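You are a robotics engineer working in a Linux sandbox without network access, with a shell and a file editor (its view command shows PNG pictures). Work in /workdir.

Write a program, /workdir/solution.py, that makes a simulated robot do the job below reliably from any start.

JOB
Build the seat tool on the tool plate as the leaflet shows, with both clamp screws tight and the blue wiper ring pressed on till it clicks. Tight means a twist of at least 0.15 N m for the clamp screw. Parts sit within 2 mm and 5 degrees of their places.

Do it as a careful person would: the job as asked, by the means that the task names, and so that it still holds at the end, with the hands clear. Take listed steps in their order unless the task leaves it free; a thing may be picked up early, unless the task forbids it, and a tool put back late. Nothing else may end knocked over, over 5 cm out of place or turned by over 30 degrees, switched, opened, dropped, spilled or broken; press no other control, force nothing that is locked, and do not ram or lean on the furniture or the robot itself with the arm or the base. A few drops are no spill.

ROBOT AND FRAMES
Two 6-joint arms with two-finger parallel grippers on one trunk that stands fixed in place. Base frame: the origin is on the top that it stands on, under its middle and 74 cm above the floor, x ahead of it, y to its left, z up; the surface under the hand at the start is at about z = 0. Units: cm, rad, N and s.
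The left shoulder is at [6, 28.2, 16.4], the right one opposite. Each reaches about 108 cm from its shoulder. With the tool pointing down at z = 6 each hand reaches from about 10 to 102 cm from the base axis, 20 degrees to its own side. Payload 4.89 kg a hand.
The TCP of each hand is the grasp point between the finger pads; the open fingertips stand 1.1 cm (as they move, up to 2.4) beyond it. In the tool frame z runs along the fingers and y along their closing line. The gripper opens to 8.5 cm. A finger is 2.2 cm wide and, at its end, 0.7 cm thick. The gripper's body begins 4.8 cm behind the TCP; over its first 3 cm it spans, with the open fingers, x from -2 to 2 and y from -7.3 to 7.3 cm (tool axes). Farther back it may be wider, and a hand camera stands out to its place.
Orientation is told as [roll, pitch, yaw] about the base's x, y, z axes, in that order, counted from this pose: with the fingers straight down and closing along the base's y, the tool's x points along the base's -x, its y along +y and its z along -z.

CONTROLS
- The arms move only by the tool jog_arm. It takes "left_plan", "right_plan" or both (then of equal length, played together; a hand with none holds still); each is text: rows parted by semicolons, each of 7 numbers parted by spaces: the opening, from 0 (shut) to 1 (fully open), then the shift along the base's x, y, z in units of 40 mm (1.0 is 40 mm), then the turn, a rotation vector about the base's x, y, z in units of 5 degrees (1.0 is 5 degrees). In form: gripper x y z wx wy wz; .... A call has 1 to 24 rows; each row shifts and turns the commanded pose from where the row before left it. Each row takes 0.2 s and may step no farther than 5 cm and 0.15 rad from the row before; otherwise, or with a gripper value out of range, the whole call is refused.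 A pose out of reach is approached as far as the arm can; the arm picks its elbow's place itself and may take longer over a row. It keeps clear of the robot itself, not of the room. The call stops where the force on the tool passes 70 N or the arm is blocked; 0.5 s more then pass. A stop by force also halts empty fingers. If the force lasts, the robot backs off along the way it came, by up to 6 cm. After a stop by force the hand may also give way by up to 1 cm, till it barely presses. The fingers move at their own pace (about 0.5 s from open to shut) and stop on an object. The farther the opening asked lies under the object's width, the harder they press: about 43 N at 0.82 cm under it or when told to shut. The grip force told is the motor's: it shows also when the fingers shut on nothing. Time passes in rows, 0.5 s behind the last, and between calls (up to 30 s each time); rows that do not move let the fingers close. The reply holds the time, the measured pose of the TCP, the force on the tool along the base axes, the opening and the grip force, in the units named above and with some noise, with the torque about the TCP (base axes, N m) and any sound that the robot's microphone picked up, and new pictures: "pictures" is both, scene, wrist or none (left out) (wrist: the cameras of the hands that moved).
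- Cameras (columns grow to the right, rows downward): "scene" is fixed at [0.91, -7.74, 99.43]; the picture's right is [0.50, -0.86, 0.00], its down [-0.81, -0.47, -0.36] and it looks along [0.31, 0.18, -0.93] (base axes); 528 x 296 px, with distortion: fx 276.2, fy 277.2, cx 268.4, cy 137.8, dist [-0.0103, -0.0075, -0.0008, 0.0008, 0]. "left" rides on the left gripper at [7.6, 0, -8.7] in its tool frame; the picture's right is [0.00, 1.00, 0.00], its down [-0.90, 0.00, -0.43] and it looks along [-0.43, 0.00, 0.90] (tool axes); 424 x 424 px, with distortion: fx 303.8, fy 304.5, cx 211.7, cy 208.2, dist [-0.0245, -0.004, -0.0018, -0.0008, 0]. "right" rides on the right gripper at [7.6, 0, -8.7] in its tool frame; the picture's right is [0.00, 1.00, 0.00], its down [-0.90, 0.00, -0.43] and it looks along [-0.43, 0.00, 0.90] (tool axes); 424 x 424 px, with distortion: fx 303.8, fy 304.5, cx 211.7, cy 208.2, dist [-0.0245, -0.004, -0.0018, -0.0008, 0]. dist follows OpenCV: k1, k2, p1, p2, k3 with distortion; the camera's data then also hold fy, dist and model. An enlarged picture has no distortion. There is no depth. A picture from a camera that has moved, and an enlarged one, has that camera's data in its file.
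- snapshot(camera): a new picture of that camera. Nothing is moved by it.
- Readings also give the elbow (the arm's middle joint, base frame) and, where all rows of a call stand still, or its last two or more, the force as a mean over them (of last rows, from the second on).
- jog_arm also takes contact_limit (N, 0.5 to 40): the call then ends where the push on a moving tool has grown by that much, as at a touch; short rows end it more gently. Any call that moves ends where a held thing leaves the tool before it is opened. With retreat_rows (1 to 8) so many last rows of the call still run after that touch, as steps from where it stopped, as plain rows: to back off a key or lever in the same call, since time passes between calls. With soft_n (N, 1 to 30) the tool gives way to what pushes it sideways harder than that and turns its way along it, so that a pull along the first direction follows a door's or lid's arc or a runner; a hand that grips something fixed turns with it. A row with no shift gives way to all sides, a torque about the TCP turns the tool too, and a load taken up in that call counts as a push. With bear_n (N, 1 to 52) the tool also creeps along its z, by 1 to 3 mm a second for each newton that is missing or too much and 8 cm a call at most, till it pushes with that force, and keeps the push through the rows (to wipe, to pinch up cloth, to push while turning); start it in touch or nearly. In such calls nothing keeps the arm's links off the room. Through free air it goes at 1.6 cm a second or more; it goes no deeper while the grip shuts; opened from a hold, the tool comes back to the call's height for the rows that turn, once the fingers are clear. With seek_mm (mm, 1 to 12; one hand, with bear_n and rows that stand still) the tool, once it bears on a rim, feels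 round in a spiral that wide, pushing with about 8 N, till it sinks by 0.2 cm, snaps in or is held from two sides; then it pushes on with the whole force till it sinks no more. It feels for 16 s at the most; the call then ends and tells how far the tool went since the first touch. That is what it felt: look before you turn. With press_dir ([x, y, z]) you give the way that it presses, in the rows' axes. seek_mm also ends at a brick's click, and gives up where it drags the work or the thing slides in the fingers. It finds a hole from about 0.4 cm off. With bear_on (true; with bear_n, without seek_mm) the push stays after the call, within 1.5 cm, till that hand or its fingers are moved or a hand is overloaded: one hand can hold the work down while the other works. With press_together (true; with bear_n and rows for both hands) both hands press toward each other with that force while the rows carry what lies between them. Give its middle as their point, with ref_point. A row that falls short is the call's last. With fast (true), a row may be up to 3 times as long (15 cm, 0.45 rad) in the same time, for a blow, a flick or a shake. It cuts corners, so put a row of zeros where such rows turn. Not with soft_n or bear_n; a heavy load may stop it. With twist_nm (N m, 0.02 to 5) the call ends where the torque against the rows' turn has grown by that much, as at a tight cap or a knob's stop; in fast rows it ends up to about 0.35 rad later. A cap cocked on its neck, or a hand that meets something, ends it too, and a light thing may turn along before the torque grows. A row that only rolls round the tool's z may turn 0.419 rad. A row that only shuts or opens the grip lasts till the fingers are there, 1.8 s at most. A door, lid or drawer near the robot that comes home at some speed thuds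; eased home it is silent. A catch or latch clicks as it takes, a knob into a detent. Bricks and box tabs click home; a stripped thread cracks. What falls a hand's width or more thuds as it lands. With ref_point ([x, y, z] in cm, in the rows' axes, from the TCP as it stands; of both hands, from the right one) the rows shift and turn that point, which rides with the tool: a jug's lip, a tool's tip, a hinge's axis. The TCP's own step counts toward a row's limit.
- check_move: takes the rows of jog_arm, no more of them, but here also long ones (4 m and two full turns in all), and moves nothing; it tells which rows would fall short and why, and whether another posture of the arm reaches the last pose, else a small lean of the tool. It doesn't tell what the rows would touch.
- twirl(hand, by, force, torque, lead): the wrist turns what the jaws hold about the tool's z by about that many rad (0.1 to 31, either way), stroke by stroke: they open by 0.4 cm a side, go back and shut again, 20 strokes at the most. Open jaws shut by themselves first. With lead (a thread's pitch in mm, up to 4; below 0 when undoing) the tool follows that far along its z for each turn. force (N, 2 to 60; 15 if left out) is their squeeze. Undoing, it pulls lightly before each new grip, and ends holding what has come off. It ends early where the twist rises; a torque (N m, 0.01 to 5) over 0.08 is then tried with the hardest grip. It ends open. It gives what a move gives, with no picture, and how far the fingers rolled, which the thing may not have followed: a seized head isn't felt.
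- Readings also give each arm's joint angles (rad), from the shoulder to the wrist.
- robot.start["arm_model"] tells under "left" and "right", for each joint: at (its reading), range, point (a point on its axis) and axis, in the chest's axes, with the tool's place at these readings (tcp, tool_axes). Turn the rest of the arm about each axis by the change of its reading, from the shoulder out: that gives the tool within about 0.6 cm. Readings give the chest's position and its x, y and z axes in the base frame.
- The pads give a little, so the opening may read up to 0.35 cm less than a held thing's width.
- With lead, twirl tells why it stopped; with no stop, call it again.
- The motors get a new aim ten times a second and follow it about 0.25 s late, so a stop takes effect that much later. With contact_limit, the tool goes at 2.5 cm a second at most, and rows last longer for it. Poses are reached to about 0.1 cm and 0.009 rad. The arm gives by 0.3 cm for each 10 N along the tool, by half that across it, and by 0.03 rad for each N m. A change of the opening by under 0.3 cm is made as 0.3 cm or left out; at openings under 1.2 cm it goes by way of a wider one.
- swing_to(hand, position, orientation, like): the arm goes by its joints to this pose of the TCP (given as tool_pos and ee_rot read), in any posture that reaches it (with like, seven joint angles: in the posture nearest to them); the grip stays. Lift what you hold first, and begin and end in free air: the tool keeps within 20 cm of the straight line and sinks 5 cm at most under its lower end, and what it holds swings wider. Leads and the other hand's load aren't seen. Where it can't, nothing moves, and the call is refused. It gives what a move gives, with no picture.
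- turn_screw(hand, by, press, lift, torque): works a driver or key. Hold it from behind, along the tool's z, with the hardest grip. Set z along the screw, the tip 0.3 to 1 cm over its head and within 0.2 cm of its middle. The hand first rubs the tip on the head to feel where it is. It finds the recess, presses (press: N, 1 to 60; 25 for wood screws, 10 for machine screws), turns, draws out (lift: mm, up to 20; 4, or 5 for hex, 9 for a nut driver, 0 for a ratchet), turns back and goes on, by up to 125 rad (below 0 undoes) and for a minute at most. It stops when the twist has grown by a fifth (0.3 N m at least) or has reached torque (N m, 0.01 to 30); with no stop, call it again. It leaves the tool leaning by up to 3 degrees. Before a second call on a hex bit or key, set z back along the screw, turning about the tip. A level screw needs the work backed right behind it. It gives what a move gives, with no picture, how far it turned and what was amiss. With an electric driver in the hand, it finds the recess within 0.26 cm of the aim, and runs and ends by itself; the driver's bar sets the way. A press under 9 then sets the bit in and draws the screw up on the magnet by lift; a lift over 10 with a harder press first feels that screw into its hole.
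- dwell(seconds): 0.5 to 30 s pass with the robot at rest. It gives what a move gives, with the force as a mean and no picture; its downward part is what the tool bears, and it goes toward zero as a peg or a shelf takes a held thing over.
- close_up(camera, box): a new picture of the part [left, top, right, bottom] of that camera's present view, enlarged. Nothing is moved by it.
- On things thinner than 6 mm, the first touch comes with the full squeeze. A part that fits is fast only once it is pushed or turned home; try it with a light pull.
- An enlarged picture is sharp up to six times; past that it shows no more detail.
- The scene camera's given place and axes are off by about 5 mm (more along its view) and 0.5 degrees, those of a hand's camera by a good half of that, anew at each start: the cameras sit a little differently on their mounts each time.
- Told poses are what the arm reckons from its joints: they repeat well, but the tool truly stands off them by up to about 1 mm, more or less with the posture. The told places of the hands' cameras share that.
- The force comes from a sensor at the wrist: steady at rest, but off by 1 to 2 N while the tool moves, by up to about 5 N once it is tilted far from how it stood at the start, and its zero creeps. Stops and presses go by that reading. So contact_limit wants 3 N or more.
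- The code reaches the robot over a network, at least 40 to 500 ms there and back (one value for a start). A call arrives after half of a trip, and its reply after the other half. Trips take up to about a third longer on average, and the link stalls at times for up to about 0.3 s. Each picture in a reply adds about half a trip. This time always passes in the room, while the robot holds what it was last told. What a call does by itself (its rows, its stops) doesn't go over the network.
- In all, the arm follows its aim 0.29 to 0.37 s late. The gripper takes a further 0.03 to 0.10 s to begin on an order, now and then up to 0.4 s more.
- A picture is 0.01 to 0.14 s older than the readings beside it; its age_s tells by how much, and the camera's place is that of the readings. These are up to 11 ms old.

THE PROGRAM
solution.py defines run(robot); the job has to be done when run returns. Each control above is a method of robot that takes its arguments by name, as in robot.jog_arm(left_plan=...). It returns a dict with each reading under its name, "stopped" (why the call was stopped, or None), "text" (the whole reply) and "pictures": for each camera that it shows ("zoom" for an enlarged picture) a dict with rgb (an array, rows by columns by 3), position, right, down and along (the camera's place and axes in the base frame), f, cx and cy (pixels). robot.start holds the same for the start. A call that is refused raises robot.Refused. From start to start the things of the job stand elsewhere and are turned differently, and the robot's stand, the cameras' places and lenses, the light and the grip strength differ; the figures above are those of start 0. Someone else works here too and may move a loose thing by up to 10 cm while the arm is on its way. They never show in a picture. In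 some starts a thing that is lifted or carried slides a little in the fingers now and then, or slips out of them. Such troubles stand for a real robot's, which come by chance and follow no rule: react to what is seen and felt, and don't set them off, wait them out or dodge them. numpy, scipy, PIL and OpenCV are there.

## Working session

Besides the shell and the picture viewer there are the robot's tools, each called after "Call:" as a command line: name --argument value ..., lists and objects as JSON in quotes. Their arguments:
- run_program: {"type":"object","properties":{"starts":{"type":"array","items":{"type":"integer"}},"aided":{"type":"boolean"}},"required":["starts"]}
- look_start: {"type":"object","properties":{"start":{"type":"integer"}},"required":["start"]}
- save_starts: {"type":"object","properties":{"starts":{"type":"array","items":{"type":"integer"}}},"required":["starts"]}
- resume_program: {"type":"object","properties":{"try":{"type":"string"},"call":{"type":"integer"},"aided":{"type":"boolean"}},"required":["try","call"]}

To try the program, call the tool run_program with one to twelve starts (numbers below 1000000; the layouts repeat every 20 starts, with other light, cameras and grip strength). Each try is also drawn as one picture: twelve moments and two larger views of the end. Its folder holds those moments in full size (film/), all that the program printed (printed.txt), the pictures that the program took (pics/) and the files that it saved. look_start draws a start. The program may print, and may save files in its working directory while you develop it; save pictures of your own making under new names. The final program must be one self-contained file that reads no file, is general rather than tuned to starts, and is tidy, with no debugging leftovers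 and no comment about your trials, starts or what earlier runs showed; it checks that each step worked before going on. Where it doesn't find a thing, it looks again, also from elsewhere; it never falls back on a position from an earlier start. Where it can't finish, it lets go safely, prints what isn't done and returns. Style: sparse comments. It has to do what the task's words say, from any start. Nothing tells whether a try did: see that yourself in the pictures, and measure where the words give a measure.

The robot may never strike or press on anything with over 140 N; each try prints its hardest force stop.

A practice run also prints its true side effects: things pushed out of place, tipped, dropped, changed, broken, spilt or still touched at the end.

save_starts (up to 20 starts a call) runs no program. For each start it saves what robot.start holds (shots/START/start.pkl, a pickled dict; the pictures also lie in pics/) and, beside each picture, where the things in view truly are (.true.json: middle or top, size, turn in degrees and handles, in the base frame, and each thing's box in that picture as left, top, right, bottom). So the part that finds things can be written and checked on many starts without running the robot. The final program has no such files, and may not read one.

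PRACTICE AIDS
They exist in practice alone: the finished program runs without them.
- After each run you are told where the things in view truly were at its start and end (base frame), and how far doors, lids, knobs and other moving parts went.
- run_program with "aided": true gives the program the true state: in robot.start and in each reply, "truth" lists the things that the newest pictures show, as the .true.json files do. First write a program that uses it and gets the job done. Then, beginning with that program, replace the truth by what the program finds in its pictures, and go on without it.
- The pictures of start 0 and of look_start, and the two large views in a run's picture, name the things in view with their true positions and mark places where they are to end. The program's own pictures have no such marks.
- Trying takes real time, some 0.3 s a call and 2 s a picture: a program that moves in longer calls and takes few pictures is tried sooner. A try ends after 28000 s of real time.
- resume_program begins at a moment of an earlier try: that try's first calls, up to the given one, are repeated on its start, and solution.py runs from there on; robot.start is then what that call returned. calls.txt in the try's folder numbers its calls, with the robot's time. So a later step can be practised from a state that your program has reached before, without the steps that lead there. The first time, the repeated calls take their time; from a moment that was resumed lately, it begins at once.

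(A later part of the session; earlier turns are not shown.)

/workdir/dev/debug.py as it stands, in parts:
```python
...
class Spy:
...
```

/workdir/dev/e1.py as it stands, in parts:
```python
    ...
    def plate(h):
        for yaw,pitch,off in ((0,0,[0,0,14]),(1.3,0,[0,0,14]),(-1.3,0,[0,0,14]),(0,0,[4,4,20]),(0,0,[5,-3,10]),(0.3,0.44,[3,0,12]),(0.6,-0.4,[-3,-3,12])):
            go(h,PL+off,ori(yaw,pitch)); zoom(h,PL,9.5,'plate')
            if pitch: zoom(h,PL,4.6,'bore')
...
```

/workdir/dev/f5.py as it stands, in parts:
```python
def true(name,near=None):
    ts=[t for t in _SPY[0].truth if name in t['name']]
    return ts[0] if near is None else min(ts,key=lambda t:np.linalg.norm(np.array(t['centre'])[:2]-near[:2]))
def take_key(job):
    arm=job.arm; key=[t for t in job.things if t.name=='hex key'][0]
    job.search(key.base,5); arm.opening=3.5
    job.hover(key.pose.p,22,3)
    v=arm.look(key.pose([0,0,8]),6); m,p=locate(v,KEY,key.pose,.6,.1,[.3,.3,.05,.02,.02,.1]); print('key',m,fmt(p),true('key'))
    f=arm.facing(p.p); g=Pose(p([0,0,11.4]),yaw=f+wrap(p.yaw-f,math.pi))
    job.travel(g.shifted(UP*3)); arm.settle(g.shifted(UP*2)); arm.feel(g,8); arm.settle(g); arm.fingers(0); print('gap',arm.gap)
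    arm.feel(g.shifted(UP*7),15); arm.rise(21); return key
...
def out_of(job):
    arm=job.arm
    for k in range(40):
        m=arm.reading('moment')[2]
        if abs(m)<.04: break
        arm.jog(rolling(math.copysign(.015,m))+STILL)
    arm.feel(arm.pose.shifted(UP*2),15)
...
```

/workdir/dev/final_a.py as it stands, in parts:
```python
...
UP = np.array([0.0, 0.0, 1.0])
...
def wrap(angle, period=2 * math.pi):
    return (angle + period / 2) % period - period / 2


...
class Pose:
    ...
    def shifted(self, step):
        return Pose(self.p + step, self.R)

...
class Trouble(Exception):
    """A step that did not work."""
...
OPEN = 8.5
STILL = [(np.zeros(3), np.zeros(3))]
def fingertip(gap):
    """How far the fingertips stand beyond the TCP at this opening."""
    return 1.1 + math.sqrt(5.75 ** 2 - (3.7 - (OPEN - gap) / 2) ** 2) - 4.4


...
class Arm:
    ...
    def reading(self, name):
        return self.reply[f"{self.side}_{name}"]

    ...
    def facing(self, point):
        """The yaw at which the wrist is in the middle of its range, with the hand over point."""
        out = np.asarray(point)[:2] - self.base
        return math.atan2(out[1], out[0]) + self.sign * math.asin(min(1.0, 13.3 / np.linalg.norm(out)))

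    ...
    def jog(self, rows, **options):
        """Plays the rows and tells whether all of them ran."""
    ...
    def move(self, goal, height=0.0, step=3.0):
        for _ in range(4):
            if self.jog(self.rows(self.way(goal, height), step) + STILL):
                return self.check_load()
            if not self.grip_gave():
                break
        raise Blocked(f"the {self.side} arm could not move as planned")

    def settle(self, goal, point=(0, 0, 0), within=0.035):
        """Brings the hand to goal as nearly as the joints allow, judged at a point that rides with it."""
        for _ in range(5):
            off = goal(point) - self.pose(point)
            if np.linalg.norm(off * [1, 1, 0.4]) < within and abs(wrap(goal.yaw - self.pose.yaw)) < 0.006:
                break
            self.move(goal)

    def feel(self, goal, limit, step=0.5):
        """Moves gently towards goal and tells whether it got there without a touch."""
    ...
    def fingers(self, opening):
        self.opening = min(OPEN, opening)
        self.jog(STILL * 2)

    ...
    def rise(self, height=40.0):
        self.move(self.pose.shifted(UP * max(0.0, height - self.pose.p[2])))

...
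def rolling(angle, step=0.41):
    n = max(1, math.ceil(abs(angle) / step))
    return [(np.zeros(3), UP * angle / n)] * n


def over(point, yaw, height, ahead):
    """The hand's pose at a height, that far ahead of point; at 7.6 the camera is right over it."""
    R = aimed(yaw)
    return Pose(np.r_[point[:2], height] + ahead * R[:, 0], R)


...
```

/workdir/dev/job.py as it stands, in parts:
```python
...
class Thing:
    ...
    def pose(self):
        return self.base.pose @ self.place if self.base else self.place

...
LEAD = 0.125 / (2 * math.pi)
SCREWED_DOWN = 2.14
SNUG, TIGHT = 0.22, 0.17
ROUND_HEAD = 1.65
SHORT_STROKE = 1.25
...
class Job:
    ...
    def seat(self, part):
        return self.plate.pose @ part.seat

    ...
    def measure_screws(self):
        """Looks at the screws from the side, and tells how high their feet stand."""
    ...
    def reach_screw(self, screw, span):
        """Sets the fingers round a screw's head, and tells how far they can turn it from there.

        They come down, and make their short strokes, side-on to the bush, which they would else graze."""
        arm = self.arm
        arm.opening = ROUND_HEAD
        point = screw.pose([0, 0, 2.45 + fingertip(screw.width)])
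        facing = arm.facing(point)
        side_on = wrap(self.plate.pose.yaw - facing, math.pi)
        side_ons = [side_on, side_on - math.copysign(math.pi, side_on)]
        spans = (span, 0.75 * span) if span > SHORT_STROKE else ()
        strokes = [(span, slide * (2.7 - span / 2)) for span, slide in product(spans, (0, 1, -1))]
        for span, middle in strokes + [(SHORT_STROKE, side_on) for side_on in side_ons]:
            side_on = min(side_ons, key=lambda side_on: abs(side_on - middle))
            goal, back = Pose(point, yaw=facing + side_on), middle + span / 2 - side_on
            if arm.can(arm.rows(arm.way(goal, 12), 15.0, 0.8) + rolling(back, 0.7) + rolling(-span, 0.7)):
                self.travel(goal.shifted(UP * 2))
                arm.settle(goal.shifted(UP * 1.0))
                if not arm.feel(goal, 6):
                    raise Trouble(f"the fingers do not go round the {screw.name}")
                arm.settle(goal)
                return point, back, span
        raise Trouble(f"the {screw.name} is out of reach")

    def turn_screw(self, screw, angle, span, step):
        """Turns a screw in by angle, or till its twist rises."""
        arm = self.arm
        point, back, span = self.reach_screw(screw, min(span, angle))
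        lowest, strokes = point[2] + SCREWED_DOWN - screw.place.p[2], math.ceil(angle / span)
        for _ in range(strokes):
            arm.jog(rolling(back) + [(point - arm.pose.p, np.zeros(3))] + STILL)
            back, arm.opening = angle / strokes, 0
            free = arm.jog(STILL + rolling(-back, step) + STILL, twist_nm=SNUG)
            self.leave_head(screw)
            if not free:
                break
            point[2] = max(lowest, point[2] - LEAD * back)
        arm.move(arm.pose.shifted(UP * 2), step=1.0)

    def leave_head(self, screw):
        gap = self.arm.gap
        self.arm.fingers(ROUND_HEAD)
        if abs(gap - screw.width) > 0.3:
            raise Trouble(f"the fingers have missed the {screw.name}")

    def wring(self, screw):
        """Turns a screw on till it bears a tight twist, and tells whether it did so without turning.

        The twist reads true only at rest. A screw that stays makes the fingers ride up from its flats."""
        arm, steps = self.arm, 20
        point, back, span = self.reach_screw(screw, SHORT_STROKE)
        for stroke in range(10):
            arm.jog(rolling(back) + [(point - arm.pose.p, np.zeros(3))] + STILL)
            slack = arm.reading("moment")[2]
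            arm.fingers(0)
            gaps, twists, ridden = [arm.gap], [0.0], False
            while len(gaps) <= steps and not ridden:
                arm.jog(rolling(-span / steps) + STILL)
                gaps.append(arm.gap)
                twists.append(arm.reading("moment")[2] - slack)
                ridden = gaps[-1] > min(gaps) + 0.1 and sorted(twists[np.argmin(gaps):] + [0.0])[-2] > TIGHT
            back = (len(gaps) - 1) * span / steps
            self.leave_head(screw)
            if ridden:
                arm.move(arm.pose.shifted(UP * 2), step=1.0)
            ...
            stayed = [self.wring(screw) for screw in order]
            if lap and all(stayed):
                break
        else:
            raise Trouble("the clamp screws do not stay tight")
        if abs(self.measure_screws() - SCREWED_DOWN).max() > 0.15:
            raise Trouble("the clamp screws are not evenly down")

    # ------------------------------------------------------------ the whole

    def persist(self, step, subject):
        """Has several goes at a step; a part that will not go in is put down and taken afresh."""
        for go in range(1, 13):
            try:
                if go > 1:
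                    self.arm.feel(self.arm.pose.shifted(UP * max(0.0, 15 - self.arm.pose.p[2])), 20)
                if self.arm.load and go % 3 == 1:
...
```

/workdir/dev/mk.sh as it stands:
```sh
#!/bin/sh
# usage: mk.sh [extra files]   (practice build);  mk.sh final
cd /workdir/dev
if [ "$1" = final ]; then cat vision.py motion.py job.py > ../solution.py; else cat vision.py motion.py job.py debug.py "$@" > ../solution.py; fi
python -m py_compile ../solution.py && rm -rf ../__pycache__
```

```bash
cd /workdir; cp dev/job.py dev/job_v5.py; python - <<'EOF'
s=open('dev/job.py').read()
a=s.index("    def turn_screw(self"); b=s.index("    # ------------------------------------------------------------ the whole")
new='''    def turn_screw(self, screw, angle, span, step):
        """Turns a screw in by angle, or till its twist rises; a negative angle undoes it."""
        arm = self.arm
        point, back, span = self.reach_screw(screw, min(span, abs(angle)))
        lowest, strokes = point[2] + SCREWED_DOWN - screw.place.p[2], math.ceil(abs(angle) / span)
        back -= span * (angle < 0)
        for _ in range(strokes):
            arm.jog(rolling(back) + [(point - arm.pose.p, np.zeros(3))] + STILL)
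            back, arm.opening = angle / strokes, 0
            free = arm.jog(STILL + rolling(-back, step) + STILL, twist_nm=SNUG if angle > 0 else 3 * SNUG)
            self.leave_head(screw)
            if not free:
                break
            point[2] = max(lowest, point[2] - LEAD * back)
        arm.move(arm.pose.shifted(UP * 2), step=1.0)

    def leave_head(self, screw):
        gap = self.arm.gap
        self.arm.fingers(ROUND_HEAD)
        if abs(gap - screw.width) > 0.3:
            raise Trouble(f"the fingers have missed the {screw.name}")

    def nudge(self, angle, slack):
        """Turns the hand a little clockwise and tells the twist, which reads true only at rest."""
        self.arm.jog(rolling(-angle) + STILL)
        return self.arm.reading("moment")[2] - slack

    def strain(self, span, slack):
        """Turns a held head in, and tells how far the hand went and whether the screw bears a tight twist.

        A screw that stays makes the fingers ride up from its flats."""
        gaps, twists = [self.arm.gap], [0.0]
        for step in range(1, 21):
            twists.append(self.nudge(span / 20, slack))
            gaps.append(self.arm.gap)
            if gaps[-1] > min(gaps) + 0.1 and sorted(twists[np.argmin(gaps):])[-2] > TIGHT:
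                return step * span / 20, True
        return span, False

    def wring(self, screw):
        """Tightens a screw, and tells the twist that it then bears against being undone."""
        arm, hold = self.arm, None
        point, back, span = self.reach_screw(screw, SHORT_STROKE)
        for _ in range(12):
            arm.jog(rolling(back) + [(point - arm.pose.p, np.zeros(3))] + STILL)
            slack = arm.reading("moment")[2]
            arm.fingers(0)
            back, tight = self.strain(span, slack)
            if tight and hold is None:
                hold, undone = 0.0, 0.0
                while hold < FIRM and undone < 0.47:
                    hold, undone = max(hold, -self.nudge(-0.03, slack)), undone + 0.03
                again, tight = self.strain(span - back + undone, slack)
                back += again - undone
            self.leave_head(screw)
            if tight:
                arm.move(arm.pose.shifted(UP * 2), step=1.0)
                return hold
        raise Trouble(f"the {screw.name} does not come tight")

    def run_down(self):
        """Runs both screws down evenly, since one alone would cock the clamp; tells them, the higher one first."""
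        heights = self.measure_screws()
        for _ in range(3):
            for screw, height in zip(self.screws, heights):
                if height > SCREWED_DOWN + 0.08:
                    self.turn_screw(screw, (height - SCREWED_DOWN - 0.03) / LEAD, 5.4, 0.41)
            heights = self.measure_screws()
            if heights.max() < SCREWED_DOWN + 0.12:
                return [self.screws[i] for i in np.argsort(-heights)]
        raise Trouble("the clamp screws do not run down")

    def tighten(self, _):
        """The screw that is tightened first ends the tighter; if the other yields too soon, they change turns."""
        order = self.run_down()
        for again in range(3):
            for screw, angle in zip(order, (8, 4) if again else ()):
                self.turn_screw(screw, -angle, SHORT_STROKE, 0.2)
            for screw in order:
                self.turn_screw(screw, 8 * SHORT_STROKE, SHORT_STROKE, 0.1)
            holds = np.max([[self.wring(screw) for screw in order] for _ in range(2)], axis=0)
            if holds.min() >= FIRM:
                break
            order = [order[i] for i in np.argsort(holds)]
        if abs(self.measure_screws() - SCREWED_DOWN).max() > 0.15:
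            raise Trouble("the clamp screws are not evenly down")

'''
s=s[:a]+new+s[b:]
s=s.replace("SNUG, TIGHT = 0.22, 0.17","TIGHT, FIRM, SNUG = 0.17, 0.2, 0.22")
open('dev/job.py','w').write(s)
EOF
cat > dev/f4.py <<'EOF'
def kundo(job,screw,step=.012):
    arm=job.arm; y0=true('screw',screw.pose.p)['yaw']; ms=[]
    for k in range(90):
        arm.jog(rolling(step if not ms or ms[-1]>.03 else .03)+STILL); ms.append(-arm.reading('moment')[2]); d=abs(math.degrees(wrap(math.radians(true('screw',screw.pose.p)['yaw']-y0))))
        if ms[-1]>.5 or d>3: break
    print(' ',screw.name[:6],'key undo %.2f'%max(ms),'turned',round(d))
_wr=Job.wring
def _wr2(self,s):
    h=_wr(self,s); print(s.name[:1],'%.2f'%h,end='; '); return h
Job.wring=_wr2
def into(job,screw):
    arm=job.arm; top=screw.pose([0,0,3])
    for k in range(4):
        g=Pose(top+UP*(11.4+.5),yaw=arm.facing(top)+.8*k)
        arm.move(g.shifted(UP*1),21*(k==0)); arm.settle(g)
        arm.reply=r=_SPY[0].turn_screw(hand='right',by=.2,press=10,lift=0,torque=.05)
        if 'no recess' not in r['text']: return
        arm.feel(arm.pose.shifted(UP*1),15)
def run(robot):
    spy=Spy(robot); job=Job(spy); arm=job.arm
    for step in job.steps[:6]: job.persist(*step)
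    print('calls',spy.n,job.measure_screws())
    arm.opening=OPEN; arm.rise(16)
    import io,contextlib
    with contextlib.redirect_stdout(io.StringIO()): take_key(job)
    arm.move(over(job.plate.pose.p,arm.facing(job.plate.pose.p),22,6),21); spy.snapshot(camera='right')
    for s in job.screws:
        into(job,s); kundo(job,s); out_of(job)
EOF
dev/mk.sh f3.py f5.py f6.py f4.py
```

```text
(no output)
```

Call:
run_program --starts '[2,4,7,18,10,12]' --aided true

```text
start 2: the program ran to its end; ended at 821 s after 559 calls; force stops 0; side effects: tool key is still touched; picture: runs/053_start2/film.png
truly, at the start (base frame, cm): tool plate middle [29.6, -3.7, 1.4], turned -10.0 degrees; bronze guide bush middle [33.5, 10.9, 3.0], turned -88.0 degrees; oval clamp middle [26.3, 18.7, 1.8], turned -88.0 degrees; seat mandrel middle [33.3, -21.9, 4.4], turned -90.0 degrees; pilot pin middle [33.3, -29.9, 3.6], turned -90.0 degrees; brass setting ring middle [26.5, -29.9, 1.6], turned -90.0 degrees; clamp screw middle [28.7, 10.8, 2.0], turned -88.0 degrees; clamp screw middle [25.1, 10.7, 2.0], turned -88.0 degrees; blue wiper ring middle [26.5, -21.9, 1.0], turned -90.0 degrees; seat tool leaflet middle [58.6, -4.1, 13.3], turned -78.0 degrees; yellow hex key middle [33.6, 20.5, 6.2], turned -88.0 degrees; bush tray middle [29.8, 16.0, 2.4], turned -88.0 degrees
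truly, at the end (base frame, cm): tool plate middle [29.7, -3.7, 1.4], turned -10.0 degrees; bronze guide bush middle [29.7, -3.7, 3.3], turned -44.0 degrees; oval clamp middle [29.7, -3.7, 3.8], turned -11.0 degrees; seat mandrel middle [33.3, -21.9, 4.4], turned -90.0 degrees; pilot pin middle [33.3, -29.9, 3.6], turned -90.0 degrees; brass setting ring middle [26.5, -29.9, 1.6], turned -90.0 degrees; clamp screw middle [33.5, -4.4, 3.6], turned 29.0 degrees; clamp screw middle [25.8, -3.1, 3.6], turned -25.0 degrees; blue wiper ring middle [26.5, -21.9, 1.0], turned -90.0 degrees; yellow hex key middle [25.9, -3.1, 12.1], turned -138.0 degrees; bush tray middle [29.8, 16.0, 2.4], turned -88.0 degrees; mandrel tray middle [29.9, -25.9, 1.0], turned -90.0 degrees; seat tool leaflet middle [58.6, -4.1, 13.3], turned -78.0 degrees
f 0.21; s 0.24; f 0.15; s 0.22; calls 490 [2.06506516 2.12891094]
  first  key undo 0.31 turned 4
  second key undo 0.29 turned 4

start 4: the program ran to its end; ended at 965 s after 719 calls; force stops 0; side effects: tool key is still touched; picture: runs/053_start4/film.png
truly, at the start (base frame, cm): tool plate middle [25.4, -8.4, 1.4], turned -169.0 degrees; bronze guide bush middle [28.6, 10.8, 3.0], turned -90.0 degrees; oval clamp middle [21.6, 18.8, 1.8], turned -90.0 degrees; seat mandrel middle [29.2, -23.8, 4.4], turned -93.0 degrees; pilot pin middle [28.8, -31.8, 3.6], turned -93.0 degrees; brass setting ring middle [22.0, -31.4, 1.6], turned -93.0 degrees; clamp screw middle [23.8, 10.8, 2.0], turned -90.0 degrees; clamp screw middle [20.2, 10.8, 2.0], turned -90.0 degrees; blue wiper ring middle [22.4, -23.5, 1.0], turned -93.0 degrees; seat tool leaflet middle [51.9, -0.2, 13.3], turned -95.0 degrees; yellow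 hex key middle [29.0, 20.4, 6.2], turned -90.0 degrees; bush tray middle [25.0, 16.0, 2.4], turned -90.0 degrees
truly, at the end (base frame, cm): tool plate middle [25.4, -8.4, 1.4], turned -169.0 degrees; bronze guide bush middle [25.4, -8.4, 3.3], turned -48.0 degrees; oval clamp middle [25.4, -8.4, 3.8], turned -170.0 degrees; seat mandrel middle [29.2, -23.8, 4.4], turned -93.0 degrees; pilot pin middle [28.8, -31.8, 3.6], turned -93.0 degrees; brass setting ring middle [22.0, -31.4, 1.6], turned -93.0 degrees; clamp screw middle [29.2, -7.7, 3.6], turned 72.0 degrees; clamp screw middle [21.6, -9.2, 3.6], turned 133.0 degrees; blue wiper ring middle [22.4, -23.5, 1.0], turned -93.0 degrees; yellow hex key middle [21.6, -9.2, 12.3], turned -159.0 degrees; mandrel tray middle [25.6, -27.6, 1.0], turned -93.0 degrees; bush tray middle [25.0, 16.0, 2.4], turned -90.0 degrees; seat tool leaflet middle [51.9, -0.2, 13.3], turned -95.0 degrees
s 0.22; f 0.17; s 0.21; f 0.20; calls 603 [2.11393304 2.17102304]
  first  key undo 0.29 turned 4
  second key undo 0.55 turned 0

start 7: the program ran to its end; ended at 920 s after 627 calls; force stops 0; side effects: tool key is still touched; picture: runs/053_start7/film.png
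truly, at the start (base frame, cm): tool plate middle [31.7, -9.2, 1.4], turned -11.0 degrees; bronze guide bush middle [33.6, 5.8, 3.0], turned -90.0 degrees; oval clamp middle [26.6, 13.8, 1.8], turned -90.0 degrees; seat mandrel middle [32.7, -26.4, 4.4], turned -84.0 degrees; pilot pin middle [33.5, -34.4, 3.6], turned -84.0 degrees; clamp screw middle [28.8, 5.8, 2.0], turned -90.0 degrees; clamp screw middle [25.2, 5.8, 2.0], turned -90.0 degrees; blue wiper ring middle [26.0, -27.1, 1.0], turned -84.0 degrees; yellow hex key middle [34.0, 15.4, 6.2], turned -90.0 degrees; seat tool leaflet middle [57.8, -13.8, 13.3], turned -89.0 degrees; bush tray middle [30.0, 11.0, 2.4], turned -90.0 degrees; mandrel tray middle [29.7, -30.7, 1.0], turned -84.0 degrees
truly, at the end (base frame, cm): tool plate middle [31.7, -9.3, 1.4], turned -10.0 degrees; bronze guide bush middle [31.7, -9.3, 3.3], turned -46.0 degrees; oval clamp middle [31.7, -9.3, 3.8], turned -11.0 degrees; seat mandrel middle [32.7, -26.4, 4.4], turned -84.0 degrees; pilot pin middle [33.5, -34.4, 3.6], turned -84.0 degrees; brass setting ring middle [26.7, -35.1, 1.6], turned -84.0 degrees; clamp screw middle [35.5, -10.0, 3.6], turned 55.0 degrees; clamp screw middle [27.8, -8.6, 3.6], turned 83.0 degrees; blue wiper ring middle [26.0, -27.1, 1.0], turned -84.0 degrees; yellow hex key middle [27.7, -8.7, 12.4], turned -150.0 degrees; bush tray middle [30.0, 10.9, 2.4], turned -90.0 degrees; mandrel tray middle [29.7, -30.7, 1.0], turned -84.0 degrees; seat tool leaflet middle [57.8, -13.8, 13.3], turned -89.0 degrees
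  !! #208 turn_screw the fingers have missed the second clamp screw
  !! #229 turn_screw the fingers have missed the second clamp screw
s 0.21; f 0.21; s 0.20; f 0.23; calls 555 [2.0938053  2.14690609]
  first  key undo 0.27 turned 4
  second key undo 0.61 turned 0

start 18: the program ran to its end; ended at 1688 s after 1176 calls; force stops 0; side effects: tool key is still touched; picture: runs/053_start18/film.png
truly, at the start (base frame, cm): tool plate middle [29.3, 6.8, 1.4], turned 32.0 degrees; bronze guide bush middle [28.6, 25.8, 3.0], turned -90.0 degrees; oval clamp middle [21.6, 33.8, 1.8], turned -90.0 degrees; seat mandrel middle [28.5, -9.1, 4.4], turned -91.0 degrees; brass setting ring middle [21.6, -17.0, 1.6], turned -91.0 degrees; blue wiper ring middle [21.7, -9.0, 1.0], turned -91.0 degrees; seat tool leaflet middle [54.0, 1.7, 13.3], turned -82.0 degrees; yellow hex key middle [29.0, 35.4, 6.2], turned -90.0 degrees; mandrel tray middle [25.0, -13.0, 1.0], turned -91.0 degrees
truly, at the end (base frame, cm): tool plate middle [29.1, 6.9, 1.4], turned 30.0 degrees; bronze guide bush middle [29.1, 6.9, 3.3], turned -51.0 degrees; oval clamp middle [29.1, 6.9, 3.8], turned -151.0 degrees; seat mandrel middle [28.5, -9.1, 4.4], turned -91.0 degrees; brass setting ring middle [21.6, -17.0, 1.6], turned -91.0 degrees; clamp screw middle [25.7, 5.0, 3.6], turned 154.0 degrees; blue wiper ring middle [21.7, -9.0, 1.0], turned -91.0 degrees; yellow hex key middle [25.5, 4.8, 12.4], turned -140.0 degrees; mandrel tray middle [25.0, -13.0, 1.0], turned -91.0 degrees; seat tool leaflet middle [54.0, 1.7, 13.3], turned -82.0 degrees; bush tray middle [25.0, 31.0, 2.4], turned -90.0 degrees
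  !! #287 reach_screw the fingers do not go round the second clamp screw
s 0.21; f 0.17; s 0.23; f 0.18; f 0.17; s 0.13; f 0.21; s 0.13; s 0.22; f 0.15; s 0.21; f 0.19; calls 1106 [2.10629008 2.17147487]
  first  key undo 0.25 turned 4
  second key undo 0.59 turned 1

start 10: the program ran to its end; ended at 1747 s after 1118 calls; force stops 0; side effects: tool key is still touched; picture: runs/053_start10/film.png
truly, at the start (base frame, cm): tool plate middle [26.2, 0.1, 1.4], turned 44.0 degrees; bronze guide bush middle [28.1, 16.3, 3.0], turned -88.0 degrees; oval clamp middle [20.8, 24.0, 1.8], turned -88.0 degrees; seat mandrel middle [30.2, -17.0, 4.4], turned -93.0 degrees; pilot pin middle [29.8, -25.0, 3.6], turned -93.0 degrees; brass setting ring middle [23.0, -24.6, 1.6], turned -93.0 degrees; blue wiper ring middle [23.4, -16.6, 1.0], turned -93.0 degrees; seat tool leaflet middle [48.7, -8.8, 13.3], turned -85.0 degrees; yellow hex key middle [28.2, 25.9, 6.2], turned -88.0 degrees; bush tray middle [24.3, 21.4, 2.4], turned -88.0 degrees; mandrel tray middle [26.6, -20.8, 1.0], turned -93.0 degrees
truly, at the end (base frame, cm): tool plate middle [26.0, 0.0, 1.4], turned 44.0 degrees; bronze guide bush middle [26.0, 0.0, 3.3], turned -48.0 degrees; oval clamp middle [26.0, 0.0, 3.8], turned -138.0 degrees; seat mandrel middle [30.2, -17.0, 4.4], turned -93.0 degrees; brass setting ring middle [23.0, -24.6, 1.6], turned -93.0 degrees; blue wiper ring middle [23.4, -16.6, 1.0], turned -93.0 degrees; yellow hex key middle [23.1, -2.6, 10.6], turned -119.0 degrees; mandrel tray middle [26.6, -20.8, 1.0], turned -93.0 degrees; seat tool leaflet middle [48.7, -8.8, 13.3], turned -85.0 degrees; bush tray middle [24.3, 21.4, 2.4], turned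 -88.0 degrees
s 0.20; f 0.18; s 0.26; f 0.15; f 0.24; s 0.16; f 0.21; s 0.19; s 0.25; f 0.20; s 0.13; f 0.20; calls 1044 [2.14386208 2.15181803]
  first  key undo 0.27 turned 4
  second key undo 0.53 turned 1

start 12: the program ran to its end; ended at 799 s after 510 calls; force stops 0; side effects: tool key is still touched; picture: runs/053_start12/film.png
truly, at the start (base frame, cm): tool plate middle [27.8, -6.1, 1.4], turned 77.0 degrees; bronze guide bush middle [33.5, 11.5, 3.0], turned -86.0 degrees; oval clamp middle [25.9, 18.9, 1.8], turned -86.0 degrees; seat mandrel middle [34.1, -22.3, 4.4], turned -90.0 degrees; pilot pin middle [34.1, -30.3, 3.6], turned -90.0 degrees; brass setting ring middle [27.3, -30.2, 1.6], turned -90.0 degrees; blue wiper ring middle [27.3, -22.2, 1.0], turned -90.0 degrees; seat tool leaflet middle [54.2, -3.1, 13.3], turned -80.0 degrees; yellow hex key middle [33.2, 21.1, 6.2], turned -86.0 degrees; bush tray middle [29.5, 16.4, 2.4], turned -86.0 degrees
truly, at the end (base frame, cm): tool plate middle [27.9, -6.1, 1.4], turned 77.0 degrees; bronze guide bush middle [27.9, -6.1, 3.3], turned -43.0 degrees; oval clamp middle [27.9, -6.1, 3.8], turned -104.0 degrees; seat mandrel middle [34.1, -22.3, 4.4], turned -90.0 degrees; pilot pin middle [34.1, -30.3, 3.6], turned -90.0 degrees; brass setting ring middle [27.3, -30.2, 1.6], turned -90.0 degrees; clamp screw middle [28.7, -2.3, 3.6], turned -57.0 degrees; clamp screw middle [27.0, -9.9, 3.6], turned -159.0 degrees; blue wiper ring middle [27.3, -22.2, 1.0], turned -90.0 degrees; yellow hex key middle [27.1, -10.0, 12.3], turned 148.0 degrees; mandrel tray middle [30.7, -26.2, 1.0], turned -90.0 degrees; seat tool leaflet middle [54.2, -3.1, 13.3],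 turned -80.0 degrees; bush tray middle [29.5, 16.4, 2.4], turned -86.0 degrees
s 0.23; f 0.19; s 0.22; f 0.20; calls 429 [2.12980967 2.18249701]
  first  key undo 0.33 turned 4
  second key undo 0.68 turned 0
```

```bash
cd /workdir; grep -n -B14 -A3 "!!" runs/053_start7/log.txt | cut -c1-220;  grep -n -B10 -A10 "!!" runs/053_start18/log.txt | cut -c1-220; grep -h "measure_screws m" runs/05[23]*/log.txt | awk '{print $4, $7, $(NF-2)}' | tr -d ']' | awk '$2>2.5{a=a" "$3} $2<=2.5{b=b" "$2} END{print "high true-est:",a; print "low est:",b}'
```

```text
127-        T#147 clamp screw [27.8 -8.5  4.2] turn 146.00 tilt 0
128-      #147 t195 contact_limit=6 [27.84, -8.46, 7.34] F [0.7, 0.9, 1.2] Mz -0.01 gap 1.27 30.3 stopped in row 9 (right hand): touch 
129-        T#148 clamp screw [35.5 -9.9  4.2] turn 59.00 tilt 0
130-    ov45 seated m 0.74 [27.83 -8.46 2.74 y-10.5 t0.4] true-est [-0.04 -0.03 -0.04] tilt 0
131-    seated -> True
132-#152 t199 tighten None
133-    ov46 check_plate m 0.67 [31.70 -9.21 0.02 y-10.5 t0.0] 
134-    ov47 measure_screws m 0.72 [35.49 -9.91 2.73 y-10.5 t0.0] true-est [ 0.01  0.01 -0.03] tilt 0
135-    ov48 measure_screws m 0.45 [27.88 -8.51 2.85 y-10.5 t0.0] true-est [-0.08  0.01 -0.15] tilt 0
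136-    measure_screws -> [2.71 2.83]
137-#159 t204 turn_screw first clamp screw 27.37 5.40 0.41
138-        T#186 clamp screw [35.5 -9.9  3.8] turn -167.00 tilt 0
139-        T#186 clamp screw [27.8 -8.5  4.2] turn 146.00 tilt 0
140-#191 t275 turn_screw second clamp screw 33.42 5.40 0.41
141:  !! #208 turn_screw the fingers have missed the second clamp screw
142-#209 t319 tighten None
143-    ov49 check_plate m 0.65 [31.71 -9.28 0.02 y-10.3 t0.0] 
144-    ov50 measure_screws m 0.67 [35.52 -9.97 2.17 y-10.3 t0.0] true-est [-0.02 -0.03  0.03] tilt 0
145-    ov51 measure_screws m 0.52 [27.89 -8.59 2.50 y-10.3 t0.0] true-est [-0.09 -0.01 -0.1 ] tilt 0
146-    measure_screws -> [2.15 2.48]
147-#216 t326 turn_screw second clamp screw 15.63 5.40 0.41
148-        T#225 clamp screw [27.8 -8.6  3.8] turn -77.00 tilt 0
149-        T#226 clamp screw [ 35.5 -10.    3.7] turn -67.00 tilt 0
150:  !! #229 turn_screw the fingers have missed the second clamp screw
151-#230 t359 tighten None
152-    ov52 check_plate m 0.66 [31.71 -9.28 0.02 y-10.4 t0.0] 
153-    ov53 measure_screws m 0.67 [35.52 -9.99 2.19 y-10.4 t0.0] true-est [-0.02 -0.01  0.01] tilt 0
142-    ov49 check_plate m 0.53 [29.41 6.84 -0.04 y31.7 t0.0] 
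143-    ov50 measure_screws m 0.71 [32.69 8.88 2.10 y31.7 t0.0] true-est [-0.09 -0.08  0.1 ] tilt 0
144-    ov51 measure_screws m 0.43 [26.12 4.81 2.22 y31.7 t0.0] true-est [-0.12 -0.11 -0.02] tilt 0
145-    measure_screws -> [2.14 2.26]
146-#232 t346 turn_screw second clamp screw 10.00 1.25 0.10
147-      #254 t399 twist_nm=0.22 [25.96, 5.03, 6.97] F [0.1, 0.6, 0.3] Mz -0.03 gap 1.16 30.7 stopped in row 7 (right hand): the torque grew by the amount asked 
148-#256 t402 turn_screw first clamp screw 10.00 1.25 0.10
149-      #276 t446 twist_nm=0.22 [32.63, 8.93, 7.02] F [0.2, 1.2, 0.1] Mz -0.04 gap 1.16 30.7 stopped in row 8 (right hand): the torque grew by the amount asked 
150-#278 t449 wring second clamp screw
151-      #287 t459 contact_limit=6 [26.16, 4.74, 7.42] F [0.4, 0.1, 2.1] Mz 0.01 gap 1.64 0.1 stopped in row 3 (right hand): touch 
152:  !! #287 reach_screw the fingers do not go round the second clamp screw
153-#288 t463 tighten None
154-    ov52 check_plate m 0.59 [29.20 6.92 -0.04 y30.6 t0.0] 
155-    ov53 measure_screws m 0.78 [32.52 8.89 2.09 y30.6 t0.0] true-est [-0.02  0.01  0.01] tilt 0
156-    ov54 measure_screws m 0.69 [25.85 4.92 2.11 y30.6 t0.0] true-est [-0.05 -0.02 -0.01] tilt 0
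157-    measure_screws -> [2.13 2.15]
158-    ov55 check_plate m 0.62 [29.22 6.94 -0.04 y30.5 t0.0] 
159-    ov56 measure_screws m 0.72 [32.53 8.90 2.08 y30.5 t0.0] true-est [-0.03 -0.    0.02] tilt 0
160-    ov57 measure_screws m 0.44 [25.88 4.96 2.13 y30.5 t0.0] true-est [-0.08 -0.06 -0.03] tilt 0
161-    measure_screws -> [2.12 2.17]
162-#301 t471 turn_screw second clamp screw 10.00 1.25 0.10
high true-est:  -0.05 -0.17 0.03 -0.02 -0.03 -0.03 -0.05 -0.05 -0.03 -0.01  -0.11 -0.09 -0.09 -0.07 -0.04 -0.09 -0.08 -0.01 -0.01 0.07 0.02 -0.02 -0.09 0.02 0.02 -0.03 -0.15
low est:  2.20 2.09 2.20 2.14 2.11 2.18 2.13 2.21 2.25 2.35 2.22 2.09 2.12 2.14 2.11 2.15 2.18 2.20 2.19 2.16 2.14 2.15 2.04 2.20 2.05 2.16 2.06 2.14 2.09 2.17 2.09 2.12 2.10 2.13 2.12 2.17 2.12 2.20 2.14 2.17 2.19 2.18 2.16 2.17 2.18 2.19 2.19 2.27 2.14 2.22 2.15 2.21 2.20 2.25 2.20 2.18 2.17 2.18 2.15 2.21 2.10 2.12 2.10 2.15 2.10 2.22 2.09 2.11 2.08 2.13 2.07 2.13 2.07 2.13 2.19 2.12 2.11 2.11 2.09 2.15 2.13 2.18 2.08 2.09 2.07 2.13 2.17 2.50 2.19 2.19 2.17 2.23 2.14 2.19 2.11 2.16
```

```bash
cd /workdir; python - <<'EOF'
s=open('dev/job.py').read()
s=s.replace("TIGHT, FIRM, SNUG = 0.17, 0.2, 0.22","TIGHT, SNUG = 0.16, 0.22").replace("FIRM","TIGHT")
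s=s.replace("point = screw.pose([0, 0, 2.45 + fingertip(screw.width)])","point = self.plate.pose([*screw.place.p[:2], SCREWED_DOWN + 2.45 + fingertip(screw.width)])")
s=s.replace("""        lowest, strokes = point[2] + SCREWED_DOWN - screw.place.p[2], math.ceil(abs(angle) / span)
        back -= span * (angle < 0)
""","""        strokes, back = math.ceil(abs(angle) / span), back - span * (angle < 0)
""")
s=s.replace("""            point[2] = max(lowest, point[2] - LEAD * back)
""","")
s=s.replace("""                    self.turn_screw(screw, (height - SCREWED_DOWN - 0.03) / LEAD, 5.4, 0.41)
""","""                    self.turn_screw(screw, (min(height, screw.seat.p[2]) - SCREWED_DOWN - 0.03) / LEAD, 5.4, 0.41)
""")
open('dev/job.py','w').write(s)
EOF
sed -n '/def measure_screws/,/def leave_head/p' dev/job.py; grep -n "^BUSH" -A4 dev/vision.py; grep -n "^SCREW" -A3 dev/vision.py
```

```text
    def measure_screws(self):
        """Looks at the screws from the side, and tells how high their feet stand."""
        arm, facing = self.arm, self.arm.facing(self.plate.pose.p)
        arm.opening = OPEN
        self.check_plate([0, 0, 4], 11, 2, facing + wrap(self.plate.pose.yaw + math.pi / 2 - facing, math.pi))
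        for screw in self.screws:
            near = self.plate.pose @ Pose(np.r_[screw.seat.p[:2], 2.45])
            guesses = [near.shifted(UP * z) for z in np.arange(-0.4, 0.41, 0.1)]
            view = arm.look(near([0, 0, 2.5]), 1.5)
            match, seen = fits([view], self.among(screw, near), guesses, [0.015, 0.015, 0.2, 0, 0, 0])[0]
            if match < 0.35:
                raise Trouble(f"the {screw.name} is not to be seen in its hole")
            screw.put(seen, self.plate)
        return np.array([screw.place.p[2] for screw in self.screws])

    def reach_screw(self, screw, span):
        """Sets the fingers round a screw's head, and tells how far they can turn it from there.

        They come down, and make their short strokes, side-on to the bush, which they would else graze."""
        arm = self.arm
        arm.opening = ROUND_HEAD
        point = self.plate.pose([*screw.place.p[:2], SCREWED_DOWN + 2.45 + fingertip(screw.width)])
        facing = arm.facing(point)
        side_on = wrap(self.plate.pose.yaw - facing, math.pi)
        side_ons = [side_on, side_on - math.copysign(math.pi, side_on)]
        spans = (span, 0.75 * span) if span > SHORT_STROKE else ()
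        strokes = [(span, slide * (2.7 - span / 2)) for span, slide in product(spans, (0, 1, -1))]
        for span, middle in strokes + [(SHORT_STROKE, side_on) for side_on in side_ons]:
            side_on = min(side_ons, key=lambda side_on: abs(side_on - middle))
            goal, back = Pose(point, yaw=facing + side_on), middle + span / 2 - side_on
            if arm.can(arm.rows(arm.way(goal, 12), 15.0, 0.8) + rolling(back, 0.7) + rolling(-span, 0.7)):
                self.travel(goal.shifted(UP * 2))
                arm.settle(goal.shifted(UP * 1.0))
                if not arm.feel(goal, 6):
                    raise Trouble(f"the fingers do not go round the {screw.name}")
                arm.settle(goal)
                return point, back, span
        raise Trouble(f"the {screw.name} is out of reach")

    def turn_screw(self, screw, angle, span, step):
        """Turns a screw in by angle, or till its twist rises; a negative angle undoes it."""
        arm = self.arm
        point, back, span = self.reach_screw(screw, min(span, abs(angle)))
        strokes, back = math.ceil(abs(angle) / span), back - span * (angle < 0)
        for _ in range(strokes):
            arm.jog(rolling(back) + [(point - arm.pose.p, np.zeros(3))] + STILL)
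            back, arm.opening = angle / strokes, 0
            free = arm.jog(STILL + rolling(-back, step) + STILL, twist_nm=SNUG if angle > 0 else 3 * SNUG)
            self.leave_head(screw)
            if not free:
                break
        arm.move(arm.pose.shifted(UP * 2), step=1.0)

    def leave_head(self, screw):
283:BUSH = Lathe([(1.41, 0), (1.9, 0), (2.0, 0.1), (2.0, 2.0), (2.4, 2.0), (2.4, 2.5), (2.0, 2.5), (2.0, 4.3),
284-              (1.89, 4.41), (1.75, 4.41), (1.75, 4.9), (1.66, 5.0), (1.51, 5.0), (1.41, 4.9)], plain=(0, 1, 3, 9))
285-SCREW = Lathe([(0, 0), (0.33, 0), (0.4, 0.07), (0.4, 2.2), (0.65, 2.2), (0.65, 2.96), (0.61, 3.0),
286-               (0.34, 3.0), (0.32, 2.55), (0, 2.55)], plain=(1, 3, 6, 8))
287-WIPER = Lathe([(1.76, 0), (2.2, 0), (2.2, 0.85), (2.05, 1.0), (1.53, 1.0), (1.43, 0.9), (1.43, 0.6), (1.76, 0.6)],
277:SCREW_X = 3.87
278-PLATE = Slab(rounded(8.0, 5.2, 0.55),
279-             [(0, 0, 2.03, 0.1)] + [(i * SCREW_X, 0, 0.42, 0.05) for i in (-1, 1)]
280-             + [(i * 6.6, j * 3.8, 0.45, 0.05) for i in (-1, 1) for j in (-1, 1)], 2.8, 0.3, underside=False)
--
285:SCREW = Lathe([(0, 0), (0.33, 0), (0.4, 0.07), (0.4, 2.2), (0.65, 2.2), (0.65, 2.96), (0.61, 3.0),
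286-               (0.34, 3.0), (0.32, 2.55), (0, 2.55)], plain=(1, 3, 6, 8))
287-WIPER = Lathe([(1.76, 0), (2.2, 0), (2.2, 0.85), (2.05, 1.0), (1.53, 1.0), (1.43, 0.9), (1.43, 0.6), (1.76, 0.6)],
288-              plain=(0, 6, 7))
```

```bash
cd /workdir; dev/mk.sh
```

```text
(no output)
```

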